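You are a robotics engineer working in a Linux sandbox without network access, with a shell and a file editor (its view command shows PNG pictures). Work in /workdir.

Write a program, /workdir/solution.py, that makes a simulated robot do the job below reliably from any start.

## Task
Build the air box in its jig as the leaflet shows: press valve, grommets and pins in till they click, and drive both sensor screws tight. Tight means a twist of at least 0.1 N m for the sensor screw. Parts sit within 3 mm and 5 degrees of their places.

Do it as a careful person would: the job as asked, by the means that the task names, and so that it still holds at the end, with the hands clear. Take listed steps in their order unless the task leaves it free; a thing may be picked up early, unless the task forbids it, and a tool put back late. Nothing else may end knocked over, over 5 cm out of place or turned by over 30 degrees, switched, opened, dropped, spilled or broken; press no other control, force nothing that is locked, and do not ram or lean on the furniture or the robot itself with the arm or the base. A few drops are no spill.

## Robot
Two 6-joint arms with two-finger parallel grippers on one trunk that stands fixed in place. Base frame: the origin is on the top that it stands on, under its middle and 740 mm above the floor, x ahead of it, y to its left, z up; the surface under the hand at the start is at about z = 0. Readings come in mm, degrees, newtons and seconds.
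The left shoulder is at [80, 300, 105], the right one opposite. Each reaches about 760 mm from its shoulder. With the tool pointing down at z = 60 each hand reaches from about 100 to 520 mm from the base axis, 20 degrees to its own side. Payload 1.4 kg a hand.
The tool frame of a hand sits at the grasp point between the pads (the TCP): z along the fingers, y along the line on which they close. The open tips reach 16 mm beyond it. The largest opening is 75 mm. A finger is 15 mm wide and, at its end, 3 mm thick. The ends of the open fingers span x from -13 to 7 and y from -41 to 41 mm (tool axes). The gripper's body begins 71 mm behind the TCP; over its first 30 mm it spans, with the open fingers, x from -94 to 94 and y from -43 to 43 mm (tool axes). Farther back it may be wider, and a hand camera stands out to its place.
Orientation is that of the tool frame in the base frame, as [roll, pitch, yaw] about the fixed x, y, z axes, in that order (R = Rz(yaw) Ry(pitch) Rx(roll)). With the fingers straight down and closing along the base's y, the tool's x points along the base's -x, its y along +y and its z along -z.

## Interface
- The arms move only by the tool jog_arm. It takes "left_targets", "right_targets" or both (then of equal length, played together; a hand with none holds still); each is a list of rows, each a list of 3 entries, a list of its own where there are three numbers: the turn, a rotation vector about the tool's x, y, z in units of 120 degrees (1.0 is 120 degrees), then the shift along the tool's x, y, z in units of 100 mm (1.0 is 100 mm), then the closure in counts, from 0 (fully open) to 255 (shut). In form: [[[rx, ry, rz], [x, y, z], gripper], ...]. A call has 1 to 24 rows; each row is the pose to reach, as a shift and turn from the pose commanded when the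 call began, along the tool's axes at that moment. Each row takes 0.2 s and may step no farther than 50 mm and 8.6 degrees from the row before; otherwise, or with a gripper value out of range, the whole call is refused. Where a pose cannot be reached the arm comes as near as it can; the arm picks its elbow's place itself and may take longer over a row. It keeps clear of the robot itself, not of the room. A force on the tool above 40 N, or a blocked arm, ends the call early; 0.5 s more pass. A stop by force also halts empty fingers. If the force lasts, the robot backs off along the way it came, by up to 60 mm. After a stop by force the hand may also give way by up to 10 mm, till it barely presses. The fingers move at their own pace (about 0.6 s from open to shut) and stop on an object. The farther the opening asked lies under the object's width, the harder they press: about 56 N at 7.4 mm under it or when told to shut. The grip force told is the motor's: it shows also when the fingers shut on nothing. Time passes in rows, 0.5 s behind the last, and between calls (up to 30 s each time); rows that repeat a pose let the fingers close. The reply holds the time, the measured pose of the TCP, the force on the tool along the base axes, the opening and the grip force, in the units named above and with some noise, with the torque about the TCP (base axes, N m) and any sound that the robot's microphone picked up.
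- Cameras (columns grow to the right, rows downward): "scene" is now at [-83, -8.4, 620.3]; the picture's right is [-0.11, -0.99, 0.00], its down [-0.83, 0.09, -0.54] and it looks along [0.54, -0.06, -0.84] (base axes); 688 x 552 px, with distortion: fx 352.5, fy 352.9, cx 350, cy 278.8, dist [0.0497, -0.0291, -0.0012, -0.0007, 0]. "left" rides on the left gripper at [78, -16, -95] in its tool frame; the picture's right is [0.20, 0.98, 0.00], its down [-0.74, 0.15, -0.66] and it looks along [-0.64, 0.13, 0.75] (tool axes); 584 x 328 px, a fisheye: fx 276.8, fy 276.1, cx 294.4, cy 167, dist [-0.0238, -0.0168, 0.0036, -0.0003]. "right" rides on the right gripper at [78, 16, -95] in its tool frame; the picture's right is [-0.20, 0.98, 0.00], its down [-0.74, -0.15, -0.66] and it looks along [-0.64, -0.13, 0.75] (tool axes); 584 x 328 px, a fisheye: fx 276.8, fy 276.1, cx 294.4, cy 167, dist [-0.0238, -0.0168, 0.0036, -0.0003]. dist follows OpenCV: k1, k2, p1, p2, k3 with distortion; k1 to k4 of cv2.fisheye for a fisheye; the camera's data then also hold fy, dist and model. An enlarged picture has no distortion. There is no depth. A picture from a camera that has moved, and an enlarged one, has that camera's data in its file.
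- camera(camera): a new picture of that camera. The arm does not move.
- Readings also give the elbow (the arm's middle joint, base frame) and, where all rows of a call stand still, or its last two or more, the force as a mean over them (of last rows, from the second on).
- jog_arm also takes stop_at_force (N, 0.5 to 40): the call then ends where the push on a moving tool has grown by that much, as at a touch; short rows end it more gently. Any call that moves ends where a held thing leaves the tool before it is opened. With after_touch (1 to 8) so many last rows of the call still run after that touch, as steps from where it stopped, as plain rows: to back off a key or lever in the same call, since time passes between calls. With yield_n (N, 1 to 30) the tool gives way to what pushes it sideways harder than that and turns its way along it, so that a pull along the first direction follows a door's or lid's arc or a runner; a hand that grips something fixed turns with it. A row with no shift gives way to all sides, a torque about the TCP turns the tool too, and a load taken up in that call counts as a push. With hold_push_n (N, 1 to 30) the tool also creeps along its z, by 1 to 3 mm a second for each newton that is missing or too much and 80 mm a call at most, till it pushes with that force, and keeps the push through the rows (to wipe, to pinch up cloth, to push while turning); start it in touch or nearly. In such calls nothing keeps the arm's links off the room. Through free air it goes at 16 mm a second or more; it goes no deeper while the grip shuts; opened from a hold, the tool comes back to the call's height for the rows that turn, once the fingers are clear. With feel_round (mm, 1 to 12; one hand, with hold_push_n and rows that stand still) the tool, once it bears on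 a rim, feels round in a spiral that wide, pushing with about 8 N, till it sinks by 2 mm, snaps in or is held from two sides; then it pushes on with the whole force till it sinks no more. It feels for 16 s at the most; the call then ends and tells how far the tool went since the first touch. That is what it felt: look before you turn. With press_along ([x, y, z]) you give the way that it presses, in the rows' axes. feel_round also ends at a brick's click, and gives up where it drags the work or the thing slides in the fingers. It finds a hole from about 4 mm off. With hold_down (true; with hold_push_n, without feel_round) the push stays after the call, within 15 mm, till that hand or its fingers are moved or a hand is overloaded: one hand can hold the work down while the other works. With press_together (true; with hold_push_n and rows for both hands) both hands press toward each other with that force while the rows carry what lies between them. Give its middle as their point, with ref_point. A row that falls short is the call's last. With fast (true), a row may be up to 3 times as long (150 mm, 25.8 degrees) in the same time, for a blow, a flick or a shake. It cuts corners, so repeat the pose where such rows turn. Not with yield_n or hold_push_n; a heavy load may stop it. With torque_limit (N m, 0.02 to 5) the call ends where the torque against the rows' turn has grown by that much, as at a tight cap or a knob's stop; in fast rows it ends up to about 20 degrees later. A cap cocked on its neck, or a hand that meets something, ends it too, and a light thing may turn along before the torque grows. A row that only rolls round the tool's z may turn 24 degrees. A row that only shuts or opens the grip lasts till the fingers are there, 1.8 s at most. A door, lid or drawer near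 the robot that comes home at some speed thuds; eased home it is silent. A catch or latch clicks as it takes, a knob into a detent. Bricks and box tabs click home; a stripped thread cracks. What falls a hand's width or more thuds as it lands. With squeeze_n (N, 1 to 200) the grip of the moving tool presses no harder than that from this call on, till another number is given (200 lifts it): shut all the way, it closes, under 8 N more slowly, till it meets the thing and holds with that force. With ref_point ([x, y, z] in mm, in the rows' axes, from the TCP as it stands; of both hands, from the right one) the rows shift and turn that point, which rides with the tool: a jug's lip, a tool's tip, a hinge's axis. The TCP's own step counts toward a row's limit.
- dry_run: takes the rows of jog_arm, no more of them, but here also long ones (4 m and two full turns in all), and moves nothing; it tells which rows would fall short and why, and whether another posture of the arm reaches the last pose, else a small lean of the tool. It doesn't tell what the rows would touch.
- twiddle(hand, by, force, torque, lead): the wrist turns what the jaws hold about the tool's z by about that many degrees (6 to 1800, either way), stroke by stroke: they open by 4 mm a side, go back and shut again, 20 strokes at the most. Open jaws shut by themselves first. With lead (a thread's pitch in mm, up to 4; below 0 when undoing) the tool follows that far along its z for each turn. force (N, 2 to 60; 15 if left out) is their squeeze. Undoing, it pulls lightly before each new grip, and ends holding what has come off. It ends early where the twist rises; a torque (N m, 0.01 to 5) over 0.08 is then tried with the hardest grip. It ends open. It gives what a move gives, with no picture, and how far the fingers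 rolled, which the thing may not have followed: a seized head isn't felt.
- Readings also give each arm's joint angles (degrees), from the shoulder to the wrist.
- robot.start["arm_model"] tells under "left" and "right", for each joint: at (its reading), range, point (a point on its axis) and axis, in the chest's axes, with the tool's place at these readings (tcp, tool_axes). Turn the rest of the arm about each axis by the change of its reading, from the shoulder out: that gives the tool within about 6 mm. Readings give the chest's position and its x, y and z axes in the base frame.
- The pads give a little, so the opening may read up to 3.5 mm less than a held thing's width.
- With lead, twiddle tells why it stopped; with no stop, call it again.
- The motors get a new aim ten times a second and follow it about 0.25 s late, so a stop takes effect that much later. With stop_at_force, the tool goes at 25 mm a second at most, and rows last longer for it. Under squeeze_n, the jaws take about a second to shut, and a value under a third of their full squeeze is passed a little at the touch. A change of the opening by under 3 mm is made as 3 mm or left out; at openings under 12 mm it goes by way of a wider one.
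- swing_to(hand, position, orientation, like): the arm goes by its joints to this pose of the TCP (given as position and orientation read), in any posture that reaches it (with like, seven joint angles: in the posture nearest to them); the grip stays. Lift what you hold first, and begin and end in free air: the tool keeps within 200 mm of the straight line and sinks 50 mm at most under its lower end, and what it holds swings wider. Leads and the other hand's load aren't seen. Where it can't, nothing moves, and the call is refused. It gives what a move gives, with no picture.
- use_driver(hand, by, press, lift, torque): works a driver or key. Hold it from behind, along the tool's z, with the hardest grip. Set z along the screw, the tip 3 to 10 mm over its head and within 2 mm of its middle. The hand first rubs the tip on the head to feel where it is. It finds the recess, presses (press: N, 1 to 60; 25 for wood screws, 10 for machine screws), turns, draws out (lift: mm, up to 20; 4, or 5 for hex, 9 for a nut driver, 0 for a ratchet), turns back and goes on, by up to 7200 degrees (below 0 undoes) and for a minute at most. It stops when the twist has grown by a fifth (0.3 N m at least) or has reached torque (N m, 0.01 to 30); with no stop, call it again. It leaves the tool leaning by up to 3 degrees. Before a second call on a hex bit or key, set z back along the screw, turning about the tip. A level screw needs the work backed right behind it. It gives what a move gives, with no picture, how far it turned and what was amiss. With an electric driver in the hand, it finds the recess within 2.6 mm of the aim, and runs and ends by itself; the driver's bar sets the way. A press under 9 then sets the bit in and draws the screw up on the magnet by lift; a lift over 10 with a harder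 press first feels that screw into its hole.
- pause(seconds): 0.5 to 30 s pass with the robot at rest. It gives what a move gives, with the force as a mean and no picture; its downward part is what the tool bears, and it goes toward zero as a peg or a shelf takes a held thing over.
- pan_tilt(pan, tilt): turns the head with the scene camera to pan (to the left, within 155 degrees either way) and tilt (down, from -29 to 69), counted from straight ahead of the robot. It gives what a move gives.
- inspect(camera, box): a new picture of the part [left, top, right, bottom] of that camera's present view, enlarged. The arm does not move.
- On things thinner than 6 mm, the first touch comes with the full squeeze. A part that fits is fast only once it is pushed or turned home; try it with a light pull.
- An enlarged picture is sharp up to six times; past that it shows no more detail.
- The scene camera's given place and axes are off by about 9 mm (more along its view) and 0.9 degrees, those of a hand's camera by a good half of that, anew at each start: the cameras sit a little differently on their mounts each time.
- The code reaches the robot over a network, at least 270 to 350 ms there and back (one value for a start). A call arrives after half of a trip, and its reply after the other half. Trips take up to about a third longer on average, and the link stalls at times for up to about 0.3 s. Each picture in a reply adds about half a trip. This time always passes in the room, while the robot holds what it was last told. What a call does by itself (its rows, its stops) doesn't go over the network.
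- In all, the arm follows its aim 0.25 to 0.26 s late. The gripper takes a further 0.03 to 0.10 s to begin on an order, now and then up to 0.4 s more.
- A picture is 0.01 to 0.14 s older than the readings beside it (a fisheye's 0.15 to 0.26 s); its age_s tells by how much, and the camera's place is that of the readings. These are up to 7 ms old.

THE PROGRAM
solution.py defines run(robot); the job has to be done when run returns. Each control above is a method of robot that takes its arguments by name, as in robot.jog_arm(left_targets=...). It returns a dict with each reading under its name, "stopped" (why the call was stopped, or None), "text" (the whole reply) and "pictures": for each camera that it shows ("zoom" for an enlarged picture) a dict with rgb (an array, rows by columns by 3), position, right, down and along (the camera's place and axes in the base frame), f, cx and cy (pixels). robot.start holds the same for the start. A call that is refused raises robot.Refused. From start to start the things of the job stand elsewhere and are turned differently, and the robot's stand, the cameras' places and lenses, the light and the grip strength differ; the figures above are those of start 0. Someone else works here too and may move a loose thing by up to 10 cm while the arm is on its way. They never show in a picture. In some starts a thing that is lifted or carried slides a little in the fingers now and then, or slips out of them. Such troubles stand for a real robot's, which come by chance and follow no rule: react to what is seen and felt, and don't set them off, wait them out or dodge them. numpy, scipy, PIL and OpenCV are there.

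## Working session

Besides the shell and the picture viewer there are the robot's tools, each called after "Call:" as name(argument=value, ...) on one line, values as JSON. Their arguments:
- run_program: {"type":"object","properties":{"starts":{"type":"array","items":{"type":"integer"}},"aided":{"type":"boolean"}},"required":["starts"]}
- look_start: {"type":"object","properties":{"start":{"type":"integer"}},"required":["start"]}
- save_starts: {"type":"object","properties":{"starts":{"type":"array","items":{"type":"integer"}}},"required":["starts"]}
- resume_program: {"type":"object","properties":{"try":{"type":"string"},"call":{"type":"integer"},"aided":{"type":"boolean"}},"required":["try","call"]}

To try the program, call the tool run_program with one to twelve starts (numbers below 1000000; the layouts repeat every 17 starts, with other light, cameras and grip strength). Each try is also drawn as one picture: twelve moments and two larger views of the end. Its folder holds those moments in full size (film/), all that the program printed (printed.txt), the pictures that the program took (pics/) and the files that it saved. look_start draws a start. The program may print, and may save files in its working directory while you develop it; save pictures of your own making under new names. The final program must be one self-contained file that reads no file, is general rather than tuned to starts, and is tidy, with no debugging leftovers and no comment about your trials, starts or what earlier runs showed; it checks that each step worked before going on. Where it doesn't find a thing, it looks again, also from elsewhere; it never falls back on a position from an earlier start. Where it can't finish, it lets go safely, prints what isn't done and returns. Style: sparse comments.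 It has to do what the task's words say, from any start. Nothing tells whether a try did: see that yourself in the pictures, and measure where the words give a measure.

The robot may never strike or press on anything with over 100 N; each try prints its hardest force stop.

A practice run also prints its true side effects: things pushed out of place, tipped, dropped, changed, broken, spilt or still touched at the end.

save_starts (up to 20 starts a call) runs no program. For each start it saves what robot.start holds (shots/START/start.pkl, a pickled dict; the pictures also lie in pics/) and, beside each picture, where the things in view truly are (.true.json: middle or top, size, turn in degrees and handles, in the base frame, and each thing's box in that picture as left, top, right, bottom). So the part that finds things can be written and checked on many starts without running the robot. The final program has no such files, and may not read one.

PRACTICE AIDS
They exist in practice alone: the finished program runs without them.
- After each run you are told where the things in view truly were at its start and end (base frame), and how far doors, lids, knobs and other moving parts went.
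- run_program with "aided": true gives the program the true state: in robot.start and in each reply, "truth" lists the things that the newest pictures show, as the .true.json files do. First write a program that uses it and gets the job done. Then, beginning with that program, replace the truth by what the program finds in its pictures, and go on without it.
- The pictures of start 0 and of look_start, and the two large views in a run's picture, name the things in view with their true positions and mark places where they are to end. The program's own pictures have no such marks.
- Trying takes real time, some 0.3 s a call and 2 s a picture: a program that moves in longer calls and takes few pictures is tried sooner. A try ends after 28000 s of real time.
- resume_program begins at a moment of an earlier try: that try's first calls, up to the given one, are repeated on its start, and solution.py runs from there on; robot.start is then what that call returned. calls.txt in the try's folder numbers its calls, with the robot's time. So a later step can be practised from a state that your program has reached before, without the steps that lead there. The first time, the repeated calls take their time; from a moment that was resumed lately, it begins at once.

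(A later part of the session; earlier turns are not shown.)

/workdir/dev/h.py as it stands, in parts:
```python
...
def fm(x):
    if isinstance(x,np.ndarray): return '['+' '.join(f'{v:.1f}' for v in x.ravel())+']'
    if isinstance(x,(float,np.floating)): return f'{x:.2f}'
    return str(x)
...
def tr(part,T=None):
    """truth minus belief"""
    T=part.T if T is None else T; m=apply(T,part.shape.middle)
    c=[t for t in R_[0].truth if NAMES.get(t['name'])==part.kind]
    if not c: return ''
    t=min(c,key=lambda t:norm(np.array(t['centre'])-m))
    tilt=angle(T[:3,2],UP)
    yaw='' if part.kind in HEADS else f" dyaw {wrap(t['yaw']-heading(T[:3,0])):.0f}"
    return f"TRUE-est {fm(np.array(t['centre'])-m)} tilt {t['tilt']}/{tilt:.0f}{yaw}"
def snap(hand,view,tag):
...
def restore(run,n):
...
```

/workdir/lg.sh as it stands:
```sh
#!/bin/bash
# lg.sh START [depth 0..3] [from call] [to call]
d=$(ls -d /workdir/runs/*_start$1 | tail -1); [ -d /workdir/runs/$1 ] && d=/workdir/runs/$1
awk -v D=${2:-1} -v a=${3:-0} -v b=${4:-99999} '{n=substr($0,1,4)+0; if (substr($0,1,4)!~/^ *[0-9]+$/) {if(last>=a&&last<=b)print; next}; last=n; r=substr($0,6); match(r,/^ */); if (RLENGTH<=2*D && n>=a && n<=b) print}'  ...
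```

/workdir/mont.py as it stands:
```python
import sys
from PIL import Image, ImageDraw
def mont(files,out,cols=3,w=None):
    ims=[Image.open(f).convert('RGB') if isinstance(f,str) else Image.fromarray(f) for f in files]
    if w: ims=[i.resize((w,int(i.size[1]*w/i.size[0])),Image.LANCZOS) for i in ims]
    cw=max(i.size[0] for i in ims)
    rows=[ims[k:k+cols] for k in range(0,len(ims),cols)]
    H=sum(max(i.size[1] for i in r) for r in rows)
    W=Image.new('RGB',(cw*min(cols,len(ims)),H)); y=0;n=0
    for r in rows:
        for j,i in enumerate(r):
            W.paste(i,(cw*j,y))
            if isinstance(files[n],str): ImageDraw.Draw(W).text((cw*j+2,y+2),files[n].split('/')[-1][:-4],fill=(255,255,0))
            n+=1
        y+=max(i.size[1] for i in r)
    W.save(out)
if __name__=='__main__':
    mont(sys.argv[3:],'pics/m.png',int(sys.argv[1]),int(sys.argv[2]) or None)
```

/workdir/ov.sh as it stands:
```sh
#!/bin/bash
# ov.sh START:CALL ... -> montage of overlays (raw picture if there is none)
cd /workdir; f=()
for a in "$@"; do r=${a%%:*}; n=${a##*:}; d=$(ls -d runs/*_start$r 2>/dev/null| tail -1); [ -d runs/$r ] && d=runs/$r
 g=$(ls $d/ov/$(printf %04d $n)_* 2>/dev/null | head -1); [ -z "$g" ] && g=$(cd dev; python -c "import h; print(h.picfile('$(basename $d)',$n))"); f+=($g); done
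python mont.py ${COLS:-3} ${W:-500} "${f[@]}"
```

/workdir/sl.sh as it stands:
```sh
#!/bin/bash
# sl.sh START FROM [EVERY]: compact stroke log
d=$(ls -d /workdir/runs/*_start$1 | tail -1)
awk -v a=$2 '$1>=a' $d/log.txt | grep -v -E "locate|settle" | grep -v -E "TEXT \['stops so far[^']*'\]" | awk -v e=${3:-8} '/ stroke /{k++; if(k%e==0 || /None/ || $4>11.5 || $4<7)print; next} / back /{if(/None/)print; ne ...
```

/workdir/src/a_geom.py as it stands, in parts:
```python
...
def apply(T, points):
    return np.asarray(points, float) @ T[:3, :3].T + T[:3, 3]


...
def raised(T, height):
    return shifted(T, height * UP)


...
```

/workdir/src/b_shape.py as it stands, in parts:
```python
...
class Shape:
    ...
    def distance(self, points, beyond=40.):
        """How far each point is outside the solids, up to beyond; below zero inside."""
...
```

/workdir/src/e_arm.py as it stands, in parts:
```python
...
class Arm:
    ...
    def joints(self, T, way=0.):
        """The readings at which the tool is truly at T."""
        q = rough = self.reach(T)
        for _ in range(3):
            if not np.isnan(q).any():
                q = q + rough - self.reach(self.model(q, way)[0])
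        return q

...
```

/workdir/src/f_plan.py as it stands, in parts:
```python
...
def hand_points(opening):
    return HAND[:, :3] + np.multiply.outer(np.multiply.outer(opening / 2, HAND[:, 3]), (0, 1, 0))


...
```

View /workdir/pics/m.png

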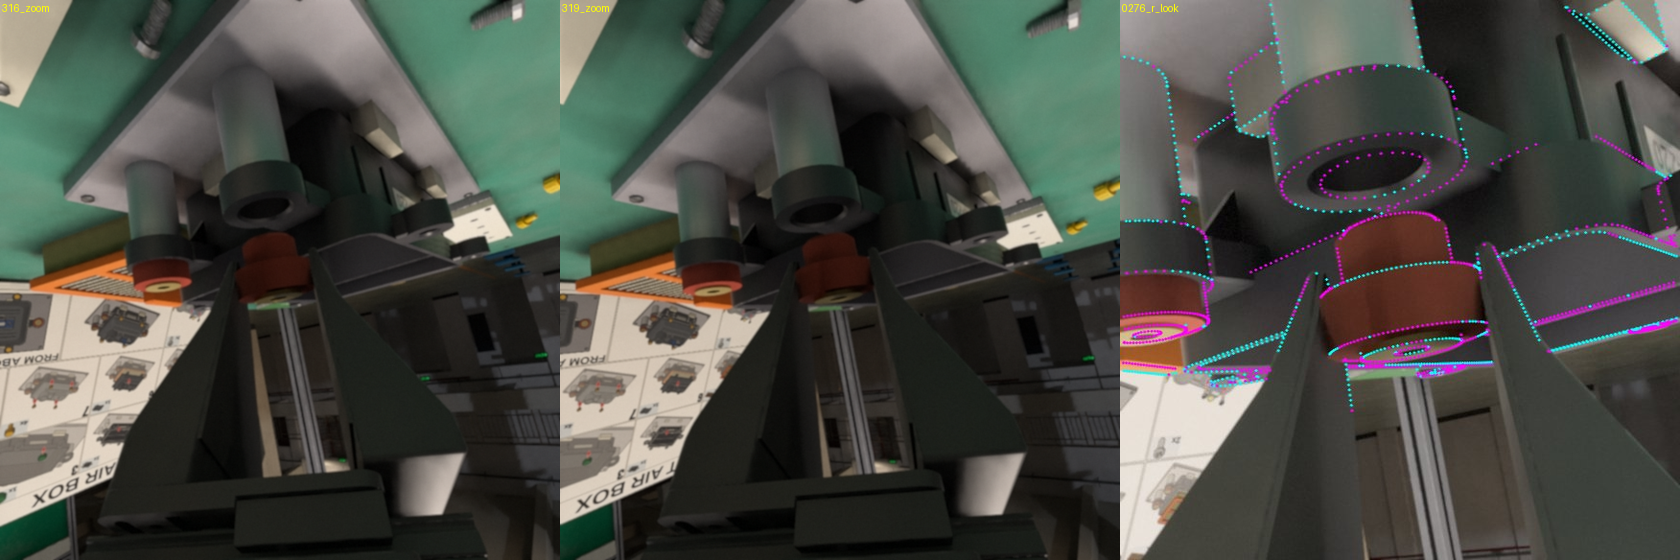

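```bash
cd /workdir; ./lg.sh 154 3 254 270 | sed -E 's/  +/ /g; s/TRUE-est/T-e/' | cut -c1-130; cat src/e_arm.py | sed -n 95,341p
```

```text
 254 STEP 5 fit the grommet robot 540s real 604s cpu 85s mem 293
 254 plan grommet [160.7 245.1 11.2] 0.2s 3.29 r40
 254 pick right grommet k 27 at [160.7 245.1 11.2] tilt 0
 258 locate r [-1.2 0.1 0.1 -0.0 0.1 0.0] rac1.00
 258 see grommet [-1.3 1.0 0.5 0.3 0.2 -0.0] sup 0.85 T-e [0.5 -1.1 -0.7] tilt 0/1
 258 way_in lean 41 aside 0.00 spare 12.00
 261 settle 1.32
 264 settle 8.67
 265 shut 27.60
 267 locate r [0.0 0.0 0.0 0.0 0.0 0.0]
 268 grip [0.4 -0.7 -0.5 2.4 0.3 -1.9] sup 0.91 w 27.60 T-e [0.6 -1.9 -1.7] tilt 2/2
 268 locate r [0.0 0.0 0.0 0.0 0.0 0.0]
 268 insert grommet tilt 0
        turn = min(v, v - 360 * unit(v), key=lambda x: norm(x - turn))
        rows.append([(turn / 120).tolist(), (move[:3, 3] / 100).tolist(), round(255 * (1 - np.clip(opening / OPEN, 0, 1)))])
    return rows


def camera_pose(picture):
    axes = np.column_stack([picture['right'], picture['down'], picture['along']])
    return pose(picture['position'], Rotation.from_matrix(axes).as_matrix())


class Setback(Exception):
    """A step failed in a way that a new look may mend."""


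class Stopped(Setback):
    """A move ended early."""


class Arm:
    """One arm: its readings, a filter for where it truly is, and moves that allow for its soft joints.

    The filter holds joint offsets, give under the arm's weight, a nudge of the base, a nudge of the tool
    in its own axes, and what is left over near the present posture.
    """
    OFFSETS, GIVE, BASE, MOUNT, LOCAL = slice(0, 6), slice(6, 10), slice(10, 16), slice(16, 22), slice(22, 28)
    LEFT_OVER = np.array([.7, .7, .7, .15, .15, .15])

    def __init__(self, robot, name):
        self.robot, self.name, self.side = robot, name, 1 if name == 'left' else -1
        self.x = np.zeros(28)
        self.x[self.GIVE] = .06, .03, .22, .3
        self.P = np.diag(np.square(np.r_[.7, .5, .5, 2, 2.5, 2.5, .06, .06, .15, .2, 7, 7, 2, .4, .6, .7,
                                         1.2, .6, 1.2, .5, .5, .5, self.LEFT_OVER]))
        self.lens = robot.start['pictures'][name]
        self.eye = self.given_eye = inv(tool_pose(robot.start, name)) @ camera_pose(self.lens)
        self.q, self.way = None, np.zeros(6)
        self.drag, self.drag_cov = np.c_[np.zeros(6), FRICTION], np.array([np.diag([.25, .2]) ** 2] * 6)
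        self.held, self.calibrated, self.in_step = None, False, False
        self.opening, self.sounds, self.refused = OPEN, '', []
        self.read(robot.start)
        self.aim = self.q.copy()

    def read(self, reply):
        j = reply[self.name + '_joint angles']
        self.track(np.array([-self.side * j[0], j[1], j[3], j[4], self.side * (j[5] - 90), -self.side * j[6]]),
                   tool_pose(reply, self.name))
        self.width, self.twist = reply[self.name + '_width'], reply[self.name + '_moment'][2]

    def track(self, q, T):
        """Takes the joint readings q, made finer by the tool's pose as read."""
        frames = links(self.side, q)
        J = jacobian(frames, T[:3, 3]) / np.array([[.1]] * 3 + [[.05]] * 3)
        q = q + np.linalg.solve(J.T @ J + 400 * np.eye(6), J.T @ (between(frames[-1], T) / ([.1] * 3 + [.05] * 3)))
        if self.q is not None:
            self.way = np.clip(self.way + (q - self.q) / .15, -1, 1)
            keep = np.ones(28)
            keep[self.LOCAL] = math.exp(-norm((q - self.q) * [2, 2, 2, 1, 1, .5]) / 120)
            self.x *= keep
            self.P *= np.outer(keep, keep)
            self.P[self.LOCAL, self.LOCAL] += np.diag(self.LEFT_OVER ** 2 * (1 - keep[-1] ** 2))
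        self.q = q

    def model(self, q, way=0.):
        """The true tool pose at these readings, and how it changes with the filter's state."""
        torques = holding_torques(links(self.side, q))[1:5]
        frames = links(self.side, q + self.x[self.OFFSETS] + np.r_[0, self.x[self.GIVE] * torques, 0] - PLAY * way)
        foot = pose(frames[0][:3, 3])
        T = nudged(foot, self.x[self.BASE]) @ inv(foot) @ frames[-1] @ nudged(np.eye(4), self.x[self.MOUNT])
        J = jacobian(frames, frames[-1][:3, 3])
        return nudged(T, self.x[self.LOCAL]), np.hstack(
            [J, J[:, 1:5] * torques, carried(T[:3, 3] - foot[:3, 3]), np.kron(np.eye(2), T[:3, :3]), np.eye(6)])

    @property
    def T(self):
        return self.model(self.q, self.way)[0]

    @property
    def offsets(self):
        """About what must be added to the readings to give the joints' true angles."""
        return self.x[self.OFFSETS] + np.r_[0, self.x[self.GIVE] * (5, 4, .3, 0), 0]

    @property
    def ends(self):
        """What must go before and after a pose of the nominal arm to give the true one."""
        foot = pose((60, 300 * self.side, 105))
        return nudged(foot, self.x[self.BASE]) @ inv(foot), nudged(np.eye(4), self.x[self.MOUNT])

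    def frames(self, q):
        """Nearly the true frames of the joints and the tool, for any number of readings."""
        base, mount = self.ends
        *frames, tool = links(self.side, q + self.offsets)
        return [base @ frame for frame in frames] + [base @ tool @ mount]

    def reach(self, T):
        """Nearly the readings for any number of true tool poses."""
        base, mount = self.ends
        return solve(self.side, inv(base) @ T @ inv(mount)) - self.offsets

    def joints(self, T, way=0.):
        """The readings at which the tool is truly at T."""
        q = rough = self.reach(T)
        for _ in range(3):
            if not np.isnan(q).any():
                q = q + rough - self.reach(self.model(q, way)[0])
        return q

    def camera(self):
        """The camera's pose, its covariance, and how it changes with the filter's state."""
        T, J = self.model(self.q, self.way)
        J = carried(T[:3, :3] @ self.eye[:3, 3]) @ J
        return T @ self.eye, J @ self.P @ J.T, J

    def picture(self, centre, radius=math.inf):
        """A view from the hand's camera that takes in a ball, or as much round its middle as there is."""
        p, size = apply(inv(self.camera()[0]), centre), np.array(self.lens['rgb'].shape[1::-1])
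        half = np.clip(self.lens['f'] * radius / norm(p), size[0] / 12, size[1] / 2)
        middle = (self.lens['cx'], self.lens['cy']) + self.lens['f'] * angle(p, UP) * DEG * unit(p[:2])
        middle = np.clip(middle, half + (50, 0), size - half - (50, 0))
        zoom = self.robot.inspect(camera=self.name, box=np.r_[middle - half, middle + half].tolist())['pictures']['zoom']
        T = camera_pose(zoom) @ inv(self.given_eye)
        if norm(between(links(self.side, self.q)[-1], T)) > .4:
            self.track(solve(self.side, T), T)
        T, cov, _ = self.camera()
        view = View(zoom, T)
        view.cov = cov
        return view

    def learn(self, seen, cov):
        """Takes in a camera pose that was fitted with camera() as its prior."""
        T, prior, J = self.camera()
        gain = self.P @ J.T @ np.linalg.inv(prior)
        self.x += gain @ between(T, seen)
        self.P += gain @ (cov - prior) @ gain.T

    def call(self, control, **arguments):
        try:
            reply = getattr(self.robot, control)(**arguments)
        except self.robot.Refused as refusal:
            self.aim, self.in_step = self.q.copy(), False
            raise Stopped(str(refusal)) from None
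        self.read(reply)
        self.sounds += ''.join(line for line in reply['text'].splitlines() if line.startswith('heard'))
        if reply['stopped'] or 'out of reach' in reply['text']:
            self.aim, self.in_step = self.q.copy(), False
            self.drag_cov[:, 0, 0] += 1
            raise Stopped(reply['stopped'] or 'out of reach')

    def play(self, aims, openings=None):
        """Sends the joints through these aims, one for each row, with more rows where a step is too long."""
        self.fall_in()
        rows, last = [], self.aim
        for aim, opening in zip(aims, openings or [self.opening] * len(aims)):
            aim = np.clip(aim, LOW + .3, HIGH - .3)
            for n in itertools.count(1):
                path = np.linspace(last, aim, n + 1)
                poses = links(self.side, path)[-1]
                if all(norm(d[:3]) < 46 and norm(d[3:]) < 8.3 for d in map(between, poses, poses[1:])):
                    break
            rows += [(q, T, opening) for q, T in zip(path[1:], poses[1:])]
            last = aim
        for first in range(0, len(rows), 24):
            path, poses, widths = zip(*rows[first:first + 24])
            targets = rows_for(inv(links(self.side, self.aim)[-1]) @ np.array(poses), widths)
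            self.aim, self.opening = path[-1], widths[-1]
            self.call('jog_arm', **{self.name + '_targets': targets})

    def check(self, path, opening):
        """Asks whether the robot's own guard lets these postures pass, and remembers the first that it doesn't."""
        self.fall_in()
        rows = rows_for(inv(links(self.side, self.aim)[-1]) @ links(self.side, path)[-1], [opening] * len(path))
        short = re.search(r'row (\d+): the arm would meet', self.robot.dry_run(**{self.name + '_targets': rows})['text'])
        if short:
            self.refused.append(path[int(short[1]) - 1])
            raise Setback('the arm would meet the robot')

    def fall_in(self):
        """After a stop the motors' aim is not known; a move to a pose given outright sets it again."""
        if not self.in_step:
            T = links(self.side, self.q)[-1]
            self.aim, self.in_step, self.drag[:, 0] = self.q.copy(), True, 0
            with suppress(Stopped):
                self.call('swing_to', hand=self.name, position=T[:3, 3].tolist(),
                          orientation=Rotation.from_matrix(T[:3, :3]).as_euler('xyz', degrees=True).tolist())

    def fingers(self, opening):
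        self.play([self.aim], [opening])

    def lag(self, way):
        """How far the aim must lead each joint for it to move this way."""
        return self.drag[:, 0] + way * self.drag[:, 1]

    def steer(self, path, rest=2, free=True, push=0., opening=None):
        """Follows joint readings, a row for each, then rests. Without a push, it ends with the joints at ease."""
        before, path = self.q, np.array(path)
        if np.isnan(path).any():
            raise Stopped('out of reach')
        steps = np.diff(np.vstack([before, path]), axis=0)
        ways, way = [], np.zeros(6)
        for step in steps[::-1]:
            way = np.where(np.abs(step) > .03, np.sign(step), way)
            ways.insert(0, way)
        for k in range(1, len(ways)):
            ways[k] = np.where(ways[k] == 0, ways[k - 1], ways[k])
        aims = list(path + [self.lag(way) for way in ways] + push)
        last = aims[-1]
        aims += [last] * rest + ([] if np.any(push) else [path[-1] + self.lag(0)])
        self.play(aims, None if opening is None else [opening] * len(aims))
        travel = np.abs(steps).sum(0)
        self.drag_cov += np.minimum(travel.max() / 25, 1) * np.diag([.2, .06]) ** 2 + np.diag([.04, .02]) ** 2
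        for j in np.nonzero(ways[-1] * free)[0]:
            h = np.array([1, ways[-1][j]])
            gain = self.drag_cov[j] @ h / (h @ self.drag_cov[j] @ h + (.08 + .01 * min(travel.max(), 15)) ** 2)
            self.drag[j] += gain * np.clip(last[j] - self.q[j] - h @ self.drag[j], -1, 1)
            self.drag_cov[j] -= np.outer(gain, h @ self.drag_cov[j])
            self.way[j] = ways[-1][j]

    def line(self, T, step=12., **options):
        """A straight move of the tool, from where it is."""
        start, d = self.T, between(self.T, T)
        n = math.ceil(max(norm(d[:3]) / step, norm(d[3:]) / 6, 1))
        way = np.clip((self.joints(T) - self.q) / .15 + self.way, -1, 1)
        path = np.array([self.joints(nudged(start, d * k / n), way) for k in range(1, n + 1)])
        self.steer(np.where(np.abs(path - self.q).max(0) < .12, self.q, path), **options)

    def settle(self, T, point=(1, 0, 12), weights=None, within=.5, tries=5):
        """Brings a point of the tool to its place at T with as few joints as will do; gives what it is still off by.

        A joint cannot slide by less than a few tenths of a degree, so it backs off and comes again.
        """
        weights = np.diag([1, 1, 1, .25, .25, .25]) if weights is None else weights
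        for attempt in range(tries + 1):
            here = self.T @ pose(point)
            d = weights @ between(here, T @ pose(point))
            if attempt == tries or norm(d) < within:
                return norm(d)
            J = weights @ jacobian(self.frames(self.q), here[:3, 3])
            options = []
            for used in map(list, SUBSETS):
                step = np.zeros(6)
                step[used] = np.linalg.solve(J[:, used].T @ J[:, used] + .01 * np.eye(len(used)), J[:, used].T @ d)
                options.append((norm(np.r_[J @ step - d, .13 * J[:, used].ravel()]) + .02 * len(used), step, used))
            _, step, used = min(options, key=lambda o: o[0])
            way = np.zeros(6)
            way[used] = np.where(np.abs(step) > .45, np.sign(step), np.where(self.way < 0, -1, 1))[used]
            goal = self.q + step + PLAY * (way - self.way) * np.abs(way)
            back = np.where((goal - self.q) * way > .45, self.q, goal - .55 * way)
            self.steer([back] * 2 * bool(np.any(back != self.q)) + [goal])
```

```bash
cd /workdir; f(){ sed -E 's/  +/ /g; s/TRUE-est/T-e/' | cut -c1-150; }; ./lg.sh 165 3 178 184 | f; echo; ./lg.sh 165 2 267 362 | f | grep -v grip | head -50; echo; ./sl.sh 165 457 6 | head -24
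```

```text
 178 locate r [0.3 -0.0 -0.6 -0.0 0.1 -0.0] rac0.97 fil0.82
 178 gauge housing True [1.1 -0.1 -1.2 -0.1 0.1 -0.0] sup 0.81 T-e [-0.8 -0.8 1.1] tilt 0/0 dyaw 0
 178 STEP 7 fit the cover robot 367s real 453s cpu 59s mem 290
 178 plan cover [502.1 -549.8 39.2] 0.1s 3.46 r15
 178 pick right cover k 6 at [502.1 -549.8 39.2] tilt 0
 182 locate r [-1.6 1.7 -0.1 0.1 0.1 -0.1] sta0.73
 182 locate r [-0.1 0.0 0.0 -0.0 -0.0 -0.0] sta0.77 cov0.87
 182 see cover [-0.2 -1.2 -0.7 0.2 0.3 -0.3] sup 0.87 T-e [-0.2 1.2 0.5] tilt 0/0 dyaw -0
 182 way_in lean 15 aside 0.00 spare 16.00
 183 TEXT ['stops so far: 1', 'stopped in row 6 (right hand): the arm was blocked (hand on something outside); the commanded pose is now the measured 
 183 pick -> stopped in row 6 (right hand): the arm was blocked (hand on something outside); the commanded pose is now the measured one w 52.40
 183 !! Setback: stopped in row 6 (right hand): the arm was blocked (hand on something outside); the commanded pose is now the measured one
 183 at persist fit fetch pick line steer play call call
 183 recover
 184 TEXT ['stops so far: 1'] 

 267 gauge sensor True [0.8 -0.6 0.5 -0.2 0.0 -0.0] sup 0.83 T-e [-1.6 0.2 -0.5] tilt 0/0 dyaw 0
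 267 STEP 13 fit the screw robot 537s real 611s cpu 75s mem 290
 267 pick right screw k 20 at [209.4 -486.1 4.4] tilt 78
 269 TEXT ['stops so far: 1'] 
 270 TEXT ['stops so far: 1'] 
 272 see screw [-0.3 0.1 -0.1 -0.2 0.2 -1.0] sup 0.78 T-e [-0.2 0.1 -0.2] tilt 78/78
 272 way_in lean 3 aside 0.00 spare 10.00
 273 TEXT ['stops so far: 1'] 
 274 TEXT ['stops so far: 1'] 
 275 TEXT ['stops so far: 1'] 
 276 TEXT ['stops so far: 1'] 
 276 shut 9.50
 277 TEXT ['stops so far: 1'] 
 279 set_down [147.4 -72.6 5.5] tilt 78
 281 TEXT ['stops so far: 1'] 
 282 TEXT ['stops so far: 1'] 
 285 TEXT ['stops so far: 1'] 
 286 TEXT ['stops so far: 1'] 
 287 TEXT ['stops so far: 1'] 
 288 TEXT ['stops so far: 1'] 
 290 see screw [1.2 -1.7 -0.2 0.3 -0.3 -0.5] sup 0.88 T-e [-0.1 0.7 -0.3] tilt 78/78
 292 TEXT ['stops so far: 1'] 
 293 TEXT ['stops so far: 1'] 
 294 TEXT ['stops so far: 1'] 
 294 calibrate left
 295 TEXT ['stops so far: 1'] 
 296 TEXT ['stops so far: 1'] 
 298 TEXT ['stops so far: 1'] 
 301 TEXT ['stops so far: 1'] 
 302 TEXT ['stops so far: 1'] 
 305 TEXT ['stops so far: 1'] 
 306 TEXT ['stops so far: 1'] 
 309 TEXT ['stops so far: 1'] 
 310 pick left screw k 24 at [145.1 -77.7 4.3] tilt 78
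 312 TEXT ['stops so far: 1'] 
 313 TEXT ['stops so far: 1'] 
 315 see screw [0.9 1.0 0.0 -0.3 0.2 -0.9] sup 0.87 T-e [-1.0 -0.4 -0.4] tilt 78/78
 315 way_in lean 23 aside 0.00 spare 10.00
 316 TEXT ['stops so far: 1'] 
 317 TEXT ['stops so far: 1'] 
 318 TEXT ['stops so far: 1'] 
 319 TEXT ['stops so far: 1'] 
 320 TEXT ['stops so far: 1'] 
 320 shut 9.10
 321 TEXT ['stops so far: 1'] 
 323 insert screw tilt 0
 325 TEXT ['stops so far: 1'] 
 326 TEXT ['stops so far: 1'] 
 329 TEXT ['stops so far: 1'] 
 331 feel_way 1 ray [0.5 -0.9 0.0] lean 55

 457 gauge screw True [-0.0 -0.2 0.0 0.1 -0.4 0.0] sup 0.96 TRUE-est [-0.0 0.1 -0.1] tilt 0/0
 457 STEP 15 tighten a screw robot 916s real 1027s cpu 134s mem 370
 461 gauge screw True [-0.2 0.1 -0.1 0.4 -0.6 -0.0] sup 0.86 TRUE-est [-0.4 -0.3 0.3] tilt 0/1
 461 turn_screw right h 6.87 strokes 16 window 56 push 5 lean 0
 480 stroke w 9.50 M 0.08 err [-1.5 -0.4 -5.2] tip [-60.9 0.3 0.1] [144.0, 145.0] True
 492 stroke w 9.50 M 0.02 err [-2.7 0.4 -2.3] tip [-59.3 -1.0 2.4] [143.0, 145.0] True
 501 TEXT ['stops so far: 2, the hardest at 40 N', 'stopped in row 2 (right hand): the force on the tool passed its limit at 40 N (the readings are from after the stop); the commanded pose i
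 501 turn_screw -> stopped in row 2 (right hand): the force on the tool passed its limit at 40 N (the readings are from after the stop); the commanded pose is now the measured one
 501 !! Setback: stopped in row 2 (right hand): the force on the tool passed its limit at 40 N (the readings are from after the stop); the commanded pose is now the measured one
 501 at persist tighten turn_screw steer play call call
 501 recover
 516 survey 
 516 found filter [514.4 -218.7 28.4] TRUE-est [10.6 -1.3 0.6] tilt 0/0 dyaw -180
 522 gauge screw False [-0.2 0.1 -0.1 0.4 -0.5 0.1] sup 0.02 TRUE-est [113.6 109.7 -43.7] tilt 27/1
 526 gauge screw False [-0.2 0.1 -0.1 0.4 -0.5 0.1] sup 0.08 TRUE-est [113.6 109.7 -43.7] tilt 27/1
 526 !! Setback: the screw is not where it was
 526 at persist tighten gauge
 526 recover
 564 survey MISSING screw
 564 found filter [514.2 -218.7 28.3] TRUE-est [14.8 -2.3 0.7] tilt 0/0 dyaw 179
 570 gauge screw False [0.0 0.0 0.0 0.0 0.0 0.0] sup 0.01 TRUE-est [113.5 109.8 -43.9] tilt 27/0
 574 gauge screw False [0.0 0.0 0.0 0.0 0.0 0.0] sup 0.06 TRUE-est [113.5 109.8 -43.9] tilt 27/0
 574 recover
 611 survey MISSING screw
```

```bash
cd /workdir; sed -i 's#$d/log.txt | cut -c1-190#$d/log.txt | grep -v -E "TEXT \\[.stops so far[^'"'"']*.\\] *$" | sed -E "s/  +/ /g; s/TRUE-est/T-e/" | cut -c1-${CW:-150}#' lg.sh; tail -1 lg.sh; ./lg.sh 165 2 329 362; ./lg.sh 165 3 496 503;  grep -E "^ *(49[89]|50[0-9]) " runs/035_start165/calls.txt | cut -c1-200; ./lg.sh 165 3 176 183 | head -3; python - <<'F'
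import cv2,glob
fs=sorted(glob.glob('/workdir/runs/035_start165/film/*')); print([f.split('/')[-1] for f in fs])
F
```

```text
awk -v D=${2:-1} -v a=${3:-0} -v b=${4:-99999} '{n=substr($0,1,4)+0; if (substr($0,1,4)!~/^ *[0-9]+$/) {if(last>=a&&last<=b)print; next}; last=n; r=substr($0,6); match(r,/^ */); if (RLENGTH<=2*D && n>=a && n<=b) print}' $d/log.txt | grep -v -E "TEXT \[.stops so far[^']*.\] *$" | sed -E "s/  +/ /g; s/TRUE-est/T-e/" | cut -c1-${CW:-150}
 331 grip [-0.3 -0.2 0.4 -0.1 -0.2 0.1] sup 0.59 w 9.10 T-e [-1.2 1.9 0.9] tilt 5/1
 331 feel_way 1 ray [0.5 -0.9 0.0] lean 55
 334 tap [-0.1 0.0 6.9] [0.6 -1.4 -1.6] T-e [-0.8 1.4 1.0] tilt 7/1
 335 stir [-0.0 0.4 6.4] [-0.1 0.2 0.5] T-e [-1.1 1.0 1.5] tilt 5/0
 335 felt [6.4 0.3 7.0] P 0.00 err [-0.0 0.0 -0.0]
 341 tap [-0.7 -0.5 2.9] [0.1 0.8 -0.4] T-e [-2.2 0.8 1.0] tilt 4/1
 342 stir [-0.2 1.4 -2.3] [0.4 0.1 0.4] T-e [-0.6 1.0 2.1] tilt 0/0
 342 felt [-0.1 1.4 -1.6] P 0.99 err [0.3 -0.9 0.2]
 342 feel_way -> True False
 348 gauge screw True [-2.0 3.9 2.4 -15.2 -10.6 -0.2] sup 0.67 T-e [0.5 -1.3 -2.8] tilt 0/19
 348 pick left screw k 27 at [335.5 -145.7 147.8] tilt 19
 352 see screw [-2.9 2.8 0.1 0.1 0.1 5.9] sup 0.57 T-e [3.3 -4.2 -2.8] tilt 0/18
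 352 way_in lean 58 aside 0.00 spare 10.00
 357 shut 0.00
 359 pick -> the screw is not where it was w 12.20
 359 !! Setback: the screw is not where it was
 359 at persist fit clear_away fetch pick
 359 recover
 496 stroke w 9.50 M 0.07 err [-4.1 -0.9 -2.2] tip [-60.1 -0.0 1.3] [143.0, 145.0] True
 497 back w 16.30 M -0.05 err [-2.3 -1.9 -0.4] tip [-58.9 -4.6 2.5] [143.0, 145.0] True
 498 stroke w 9.50 M 0.05 err [-3.8 -1.1 -1.9] tip [-61.0 0.4 1.4] [143.0, 145.0] True
 499 back w 16.30 M -0.02 err [-1.2 -1.9 -1.2] tip [-59.5 -3.1 1.1] [143.0, 145.0] True
 500 stroke w 9.50 M 0.10 err [-4.4 -2.4 -2.3] tip [-60.3 0.3 0.4] [143.0, 145.0] True
 501 TEXT ['stops so far: 2, the hardest at 40 N', 'stopped in row 2 (right hand): the force on the tool passed its limit at 40 N (the readings are fr
 501 turn_screw -> stopped in row 2 (right hand): the force on the tool passed its limit at 40 N (the readings are from after the stop); the commanded
 501 !! Setback: stopped in row 2 (right hand): the force on the tool passed its limit at 40 N (the readings are from after the stop); the commanded p
 501 at persist tighten turn_screw steer play call call
 501 recover
498 1039.0 s jog_arm
499 1042.4 s jog_arm
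500 1045.7 s jog_arm
501 1046.8 s jog_arm
502 1047.8 s swing_to
503 1048.2 s dry_run
504 1051.7 s jog_arm
505 1057.3 s jog_arm
506 1059.0 s jog_arm
507 1059.4 s inspect
508 1059.9 s inspect
509 1060.6 s inspect
 178 locate r [0.3 -0.0 -0.6 -0.0 0.1 -0.0] rac0.97 fil0.82
 178 gauge housing True [1.1 -0.1 -1.2 -0.1 0.1 -0.0] sup 0.81 T-e [-0.8 -0.8 1.1] tilt 0/0 dyaw 0
 178 STEP 7 fit the cover robot 367s real 453s cpu 59s mem 290
['00_0s.png', '01_54s.png', '02_106s.png', '03_155s.png', '04_227s.png', '05_361s.png', '06_502s.png', '07_769s.png', '08_899s.png', '09_1052s.png', '10_1297s.png', '11_1478s.png']
```

View /workdir/runs/035_start165/film.png

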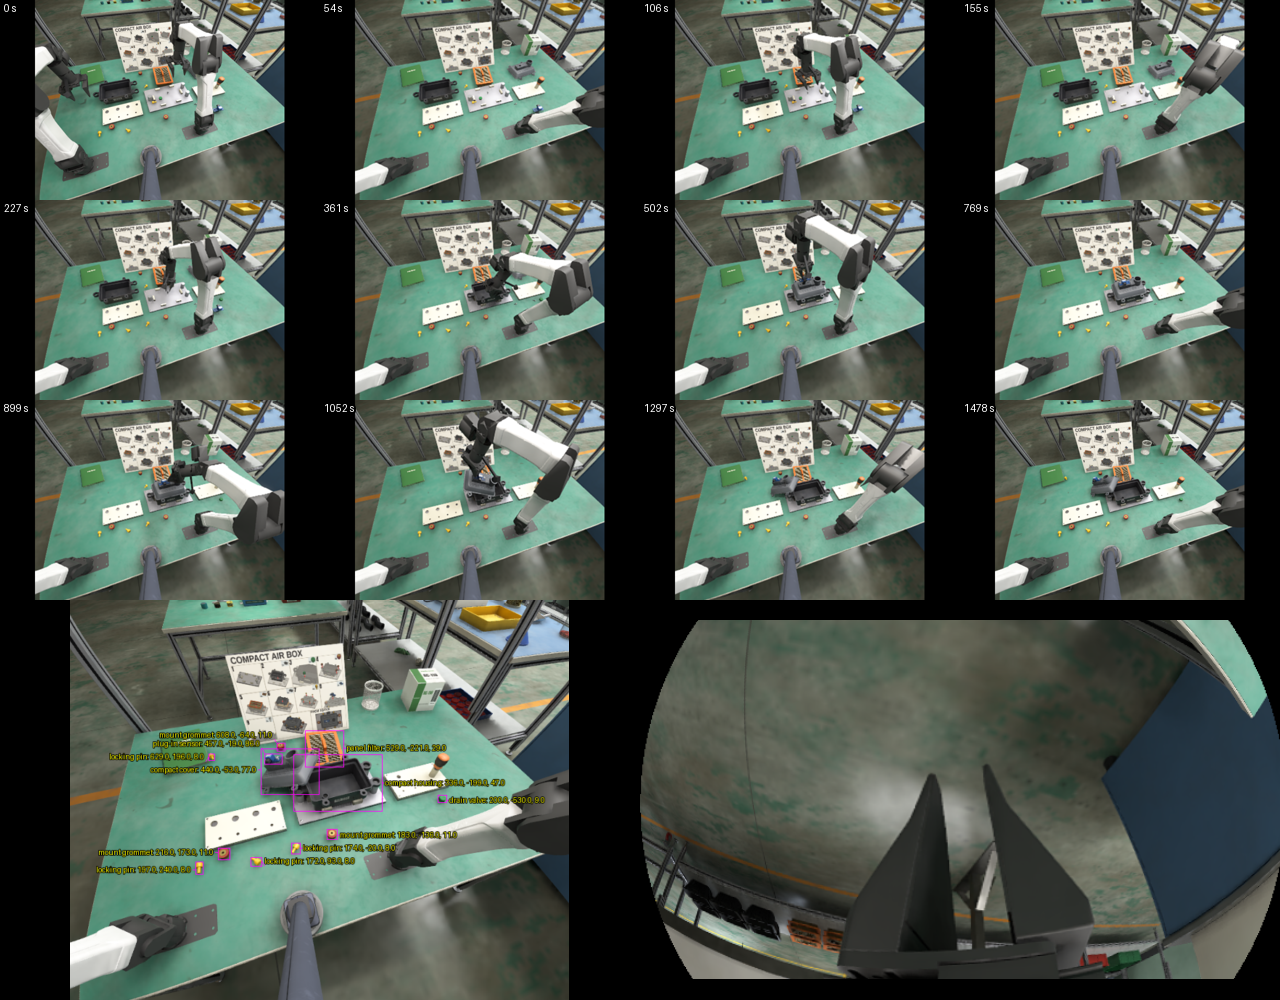

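```bash
cd /workdir; COLS=3 W=520 ./ov.sh 165:182 165:348 165:352; ./lg.sh 161 2 322 505 | grep -v -E "grip|stir|tap|way_in" | head -70; cd dev; python - <<'F'
from h import *
h,v=restore(165,182)
c=h.bench.one('cover'); print(fm(h.q),fm(h.T[:3,3]),fm(h.T[:3,2]),fm(h.T[:3,0]))
G=GRIPS['cover'].poses[6]; tool=c.T@G
for dz in (49,33,10,0):
    q=h.joints(raised(tool,dz)); P=apply(raised(tool,dz),hand_points(np.array(52.)))
    print(dz,fm(q),[(t.kind,round(t.shape.distance(apply(inv(t.T),P)).min(),1)) for t in h.bench.things if t.kind in SHAPES and t.shape.distance(apply(inv(t.T),P)).min()<40])
F
```

```text
 322 STEP 5 fit the grommet robot 672s real 749s cpu 122s mem 336
 326 pick left grommet k 74 at [338.6 223.8 14.2] tilt 77
 330 see grommet [0.0 0.4 -0.1 -0.3 1.0 -0.4] sup 0.66 T-e [-0.6 -0.2 -0.2] tilt 78/78
 335 shut 22.20
 338 set_down [147.8 -119.8 14.5] tilt 90
 348 see grommet [1.0 -3.2 -0.2 0.6 0.5 -1.3] sup 0.88 T-e [1.0 -0.8 -0.3] tilt 90/91
 352 pick right grommet k 23 at [149.0 -123.2 14.3] tilt 91
 357 see grommet [0.3 1.6 -0.1 -0.6 -0.5 -0.7] sup 0.88 T-e [0.7 -2.4 -0.1] tilt 90/90
 362 shut 27.80
 365 insert grommet tilt 0
 373 feel_way 1 ray [0.4 0.9 0.1] lean 59
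 377 felt [-0.1 1.8 0.8] P 0.99 err [-0.2 -1.2 0.1]
 381 press 30 False [-4.8 -2.6 -8.9] [-1.3 1.5 -0.3] T-e [6.3 2.5 8.7] tilt 1/2
 381 feel_way -> False False
 387 feel_way 1.40 ray [0.4 0.9 0.1] lean 59
 392 felt [0.5 2.9 0.7] P 0.99 err [-0.6 -2.3 0.3]
 396 press 30 False [-3.6 -1.2 -8.8] [-1.2 1.5 -0.2] T-e [6.1 2.0 8.6] tilt 1/2
 396 feel_way -> False False
 402 feel_way 1.80 ray [0.4 0.9 0.1] lean 59
 406 felt [1.4 1.5 0.2] P 0.98 err [-1.0 -1.3 0.4]
 408 TEXT ['heard: snap'] 
 408 press 30 True [-0.5 0.3 -2.4] [-0.1 -0.2 0.1] snap T-e [4.4 -0.1 3.3] tilt 0/1
 408 feel_way -> True True
 410 STEP 6 fit the filter robot 861s real 940s cpu 149s mem 336
 410 pick right filter k 2 at [520.2 -3.8 28.4] tilt 0
 414 see filter [0.1 1.7 0.8 0.1 -0.2 0.3] sup 0.88 T-e [0.8 -1.8 -0.2] tilt 0/0 dyaw -180
 421 shut 11.50
 423 insert filter tilt 0
 429 feel_way 1 ray [0.1 1.0 -0.3] lean 39
 433 felt [4.1 6.0 30.6] P 0.00 err [0.1 0.3 -0.4]
 444 felt [0.8 7.0 12.8] P 0.00 err [0.1 0.7 -0.5]
 450 felt [5.1 9.3 30.8] P 0.00 err [-0.1 0.3 -0.5]
 457 felt [4.9 6.2 31.0] P 0.00 err [0.1 1.6 -0.8]
 464 felt [5.0 4.6 32.3] P 0.00 err [0.5 2.1 -1.1]
 471 felt [1.3 6.3 31.8] P 0.00 err [0.6 1.7 -1.2]
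 478 felt [1.1 -3.3 31.8] P 0.00 err [0.5 2.3 -1.4]
 482 felt [1.8 5.1 32.3] P 0.00 err [0.4 2.1 -1.5]
 482 feel_way -> False False
 486 feel_way 1.40 ray [0.1 1.0 -0.2] lean 40
 490 felt [6.2 4.7 29.1] P 0.00 err [-0.1 -0.5 0.7]
 500 felt [-1.4 5.3 0.0] P 0.98 err [0.5 -3.8 1.2]
 500 feel_way -> True False
 505 gauge filter True [1.6 2.1 -1.1 0.3 -0.2 0.1] sup 0.80 T-e [-0.1 -0.0 0.8] tilt 0/1 dyaw -180
 505 STEP 7 fit the cover robot 1070s real 1130s cpu 156s mem 336
 505 pick right cover k 30 at [566.2 -274.7 39.6] tilt 0
[-28.8 46.2 40.0 74.8 -12.8 52.6] [502.3 -540.3 115.1] [0.1 -0.3 -0.9] [-0.1 0.9 -0.3]
49 [-29.1 nan nan nan -13.0 52.6] [('cover', np.float64(26.0))]
33 [-29.1 54.2 30.3 81.4 -13.0 52.6] [('cover', np.float64(10.0))]
10 [-29.1 50.9 41.8 73.1 -13.0 52.6] [('cover', np.float64(8.0))]
0 [-29.1 50.2 45.4 70.3 -13.0 52.6] [('cover', np.float64(3.0))]
```

View /workdir/pics/m.png

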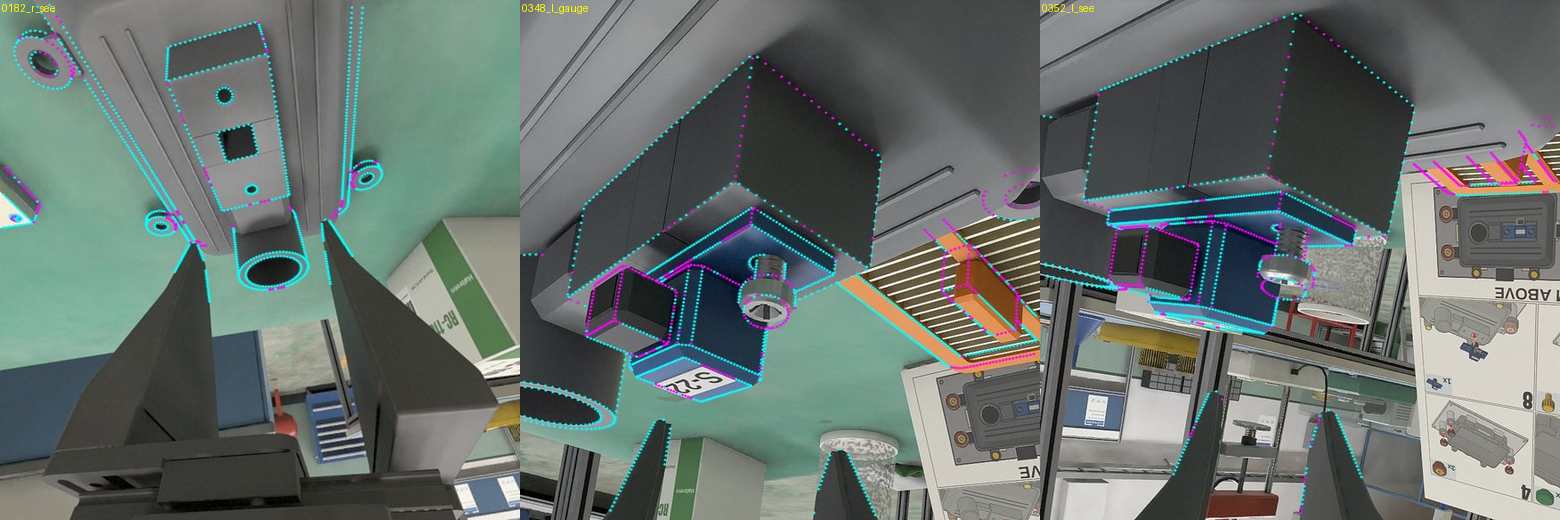

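```bash
cd /workdir; ./lg.sh 161 3 421 452 | grep -v locate; echo; ./lg.sh 158 2 312 377 | grep -v -E "way_in" | head -32; echo; ./lg.sh 158 2 407 463 | grep -v way_in | head -30
```

```text
 421 shut 11.50
 423 grip [-0.8 -0.2 0.4 0.0 0.3 -0.8] sup 0.85 w 11.50 T-e [-0.0 -4.3 -1.4] tilt 1/2 dyaw -180
 423 insert filter tilt 0
 427 grip [-0.0 0.0 -0.1 0.1 -0.0 0.2] sup 0.86 w 11.50 T-e [1.3 -4.4 0.5] tilt 0/0 dyaw -180
 429 grip [-0.0 0.0 0.0 0.0 -0.0 0.0] sup 0.85 w 11.50 T-e [0.8 -4.1 0.2] tilt 0/0 dyaw -180
 429 feel_way 1 ray [0.1 1.0 -0.3] lean 39
 431 settle 0.28
 432 tap [-0.2 -0.1 29.3] [-0.0 -0.1 -0.0] T-e [2.2 -2.8 0.4] tilt 0/1 dyaw -180
 433 stir [4.0 5.9 30.0] [1.4 -1.1 0.6] T-e [3.4 -3.0 0.7] tilt 2/2 dyaw 180
 433 felt [4.1 6.0 30.6] P 0.00 err [0.1 0.3 -0.4]
 438 settle 1.41
 439 tap [-0.8 -0.5 28.9] [-0.0 -0.1 0.0] T-e [3.9 -3.8 0.1] tilt 0/0 dyaw 179
 440 stir [1.2 3.2 26.9] [1.1 -0.4 0.2] T-e [3.1 -3.0 0.1] tilt 1/1 dyaw -180
 441 stir [1.2 4.3 20.8] [0.0 -0.1 -0.3] T-e [2.9 -2.6 1.2] tilt 0/1 dyaw 180
 442 stir [1.7 5.3 16.4] [0.4 0.0 0.4] T-e [3.4 -3.4 0.7] tilt 0/1 dyaw -180
 443 stir [1.5 5.6 12.7] [-0.1 -0.1 -0.2] T-e [2.6 -3.0 1.4] tilt 0/1 dyaw 180
 444 stir [0.9 8.3 11.5] [0.6 -0.1 0.5] T-e [2.2 -3.3 1.5] tilt 1/1 dyaw 180
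 444 felt [0.8 7.0 12.8] P 0.00 err [0.1 0.7 -0.5]
 448 settle 0.57
 449 tap [0.3 0.2 29.4] [0.0 -0.1 -0.4] T-e [3.4 -3.8 0.2] tilt 0/1 dyaw 180
 450 stir [4.8 8.3 30.2] [1.6 -1.2 0.6] T-e [3.4 -3.1 1.5] tilt 2/2 dyaw 180
 450 felt [5.1 9.3 30.8] P 0.00 err [-0.1 0.3 -0.5]

 312 STEP 5 fit the grommet robot 586s real 654s cpu 89s mem 303
 312 recover
 338 survey MISSING grommet
 338 sweep left 2370 ['grommet']
 350 pick left grommet k 34 at [81.1 608.6 11.2] tilt 0
 353 see grommet [-1.0 0.2 0.1 0.3 0.3 -0.1] sup 0.99 T-e [-0.1 -0.8 -0.3] tilt 0/0
 356 shut 27.70
 359 grip [-0.6 -0.0 -0.4 0.7 0.1 -0.0] sup 0.98 w 27.70 T-e [-1.0 -1.3 0.0] tilt 0/0
 359 insert grommet tilt 0
 364 grip [0.0 0.0 0.1 -0.0 0.1 0.0] sup 0.97 w 27.70 T-e [-0.6 0.3 0.7] tilt 1/1
 367 grip [0.0 -0.0 0.0 -0.0 -0.0 -0.0] sup 0.97 w 27.70 T-e [-0.6 0.5 -1.0] tilt 1/1
 367 feel_way 1 ray [0.3 -0.6 -0.7] lean 5
 371 tap [-0.0 0.3 9.7] [0.1 -0.1 0.3] T-e [0.7 0.7 0.1] tilt 1/0
 372 stir [-1.8 -1.1 1.5] [-0.7 0.6 -0.2] T-e [0.3 1.0 0.3] tilt 2/1
 373 stir [-1.5 -1.2 0.7] [0.1 -0.3 0.3] T-e [0.2 1.2 0.1] tilt 1/0
 373 felt [-1.5 -1.2 1.2] P 0.96 err [0.4 0.7 0.7]
 375 TEXT ['heard: snap'] 
 375 press 30 True [-2.3 -1.5 -1.1] [-0.2 -0.1 -0.0] snap T-e [1.0 1.5 0.9] tilt 0/0
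 375 feel_way -> True True
 377 STEP 6 fit the filter robot 697s real 757s cpu 107s mem 325
 377 pick left filter k 4 at [541.2 112.6 28.5] tilt 0

 407 gauge filter True [-0.7 -0.2 -0.0 -0.0 -0.2 0.1] sup 0.82 T-e [-0.4 -0.8 0.4] tilt 0/0 dyaw 180
 407 STEP 7 fit the cover robot 753s real 799s cpu 112s mem 325
 407 pick left cover k 27 at [527.0 -119.7 39.1] tilt 0
 410 see cover [0.3 -0.2 -0.3 0.1 0.1 0.0] sup 0.87 T-e [-0.4 1.0 0.3] tilt 0/0 dyaw -0
 417 shut 43.30
 419 grip [0.6 -0.3 0.1 -0.0 0.1 -0.5] sup 0.85 w 43.30 T-e [-0.1 0.7 0.8] tilt 3/3 dyaw -0
 419 insert cover tilt 0
 423 grip [-0.5 0.1 0.4 -0.2 -0.5 -0.1] sup 0.85 w 43.30 T-e [-1.1 -1.0 -0.5] tilt 1/1 dyaw -0
 425 grip [0.2 -0.0 -0.3 0.1 0.2 0.1] sup 0.85 w 43.30 T-e [0.7 0.6 -0.6] tilt 1/1 dyaw 0
 425 feel_way 1 ray [1.0 0.1 -0.1] lean 45
 431 tap [0.3 0.7 5.8] [0.0 0.1 0.2] T-e [0.0 0.6 -0.9] tilt 0/0 dyaw -0
 432 stir [0.5 1.0 5.2] [-0.3 -0.9 -0.5] T-e [0.5 0.1 -0.3] tilt 1/1 dyaw 0
 432 felt [0.5 0.9 5.7] P 0.07 err [-0.5 -0.1 0.5]
 438 tap [0.9 1.0 4.2] [0.0 -0.3 0.4] T-e [-0.0 0.2 -0.4] tilt 1/0 dyaw -0
 440 stir [2.5 1.7 3.7] [0.1 -0.5 0.1] T-e [-0.5 -0.4 0.1] tilt 1/1 dyaw -0
 441 stir [2.8 2.3 3.5] [0.2 -0.4 0.1] T-e [0.1 -0.9 0.2] tilt 1/0 dyaw -0
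 441 felt [1.6 1.4 4.2] P 0.07 err [-1.6 -0.4 1.3]
 447 tap [4.9 0.0 7.9] [0.3 -0.7 0.1] T-e [0.3 0.8 -0.2] tilt 1/1 dyaw -0
 448 stir [13.3 -3.4 8.6] [-0.5 -1.8 -0.5] T-e [0.7 -0.3 0.1] tilt 2/2 dyaw 0
 448 felt [17.0 -1.8 7.4] P 0.00 err [-0.9 0.0 0.6]
 454 tap [3.7 0.9 7.4] [0.3 -0.6 0.4] T-e [-0.1 0.4 -0.6] tilt 1/1 dyaw -0
 455 stir [12.4 -2.3 7.7] [-0.5 -1.7 -0.4] T-e [0.0 0.1 0.1] tilt 2/2 dyaw 0
 455 felt [15.6 -1.1 7.3] P 0.00 err [-0.3 0.4 0.2]
 457 tap [1.0 0.9 2.4] [0.7 0.5 0.2] T-e [-0.1 0.2 -0.6] tilt 1/1 dyaw -0
 458 felt [-1.3 -0.3 2.4] P 0.90 err [1.2 0.8 0.0]
 458 feel_way -> True False
 463 gauge cover True [-0.6 -0.8 0.5 0.1 -0.1 0.1] sup 0.79 T-e [-0.9 0.2 0.3] tilt 0/0 dyaw -0
 463 STEP 8 end robot 874s real 910s cpu 115s
```

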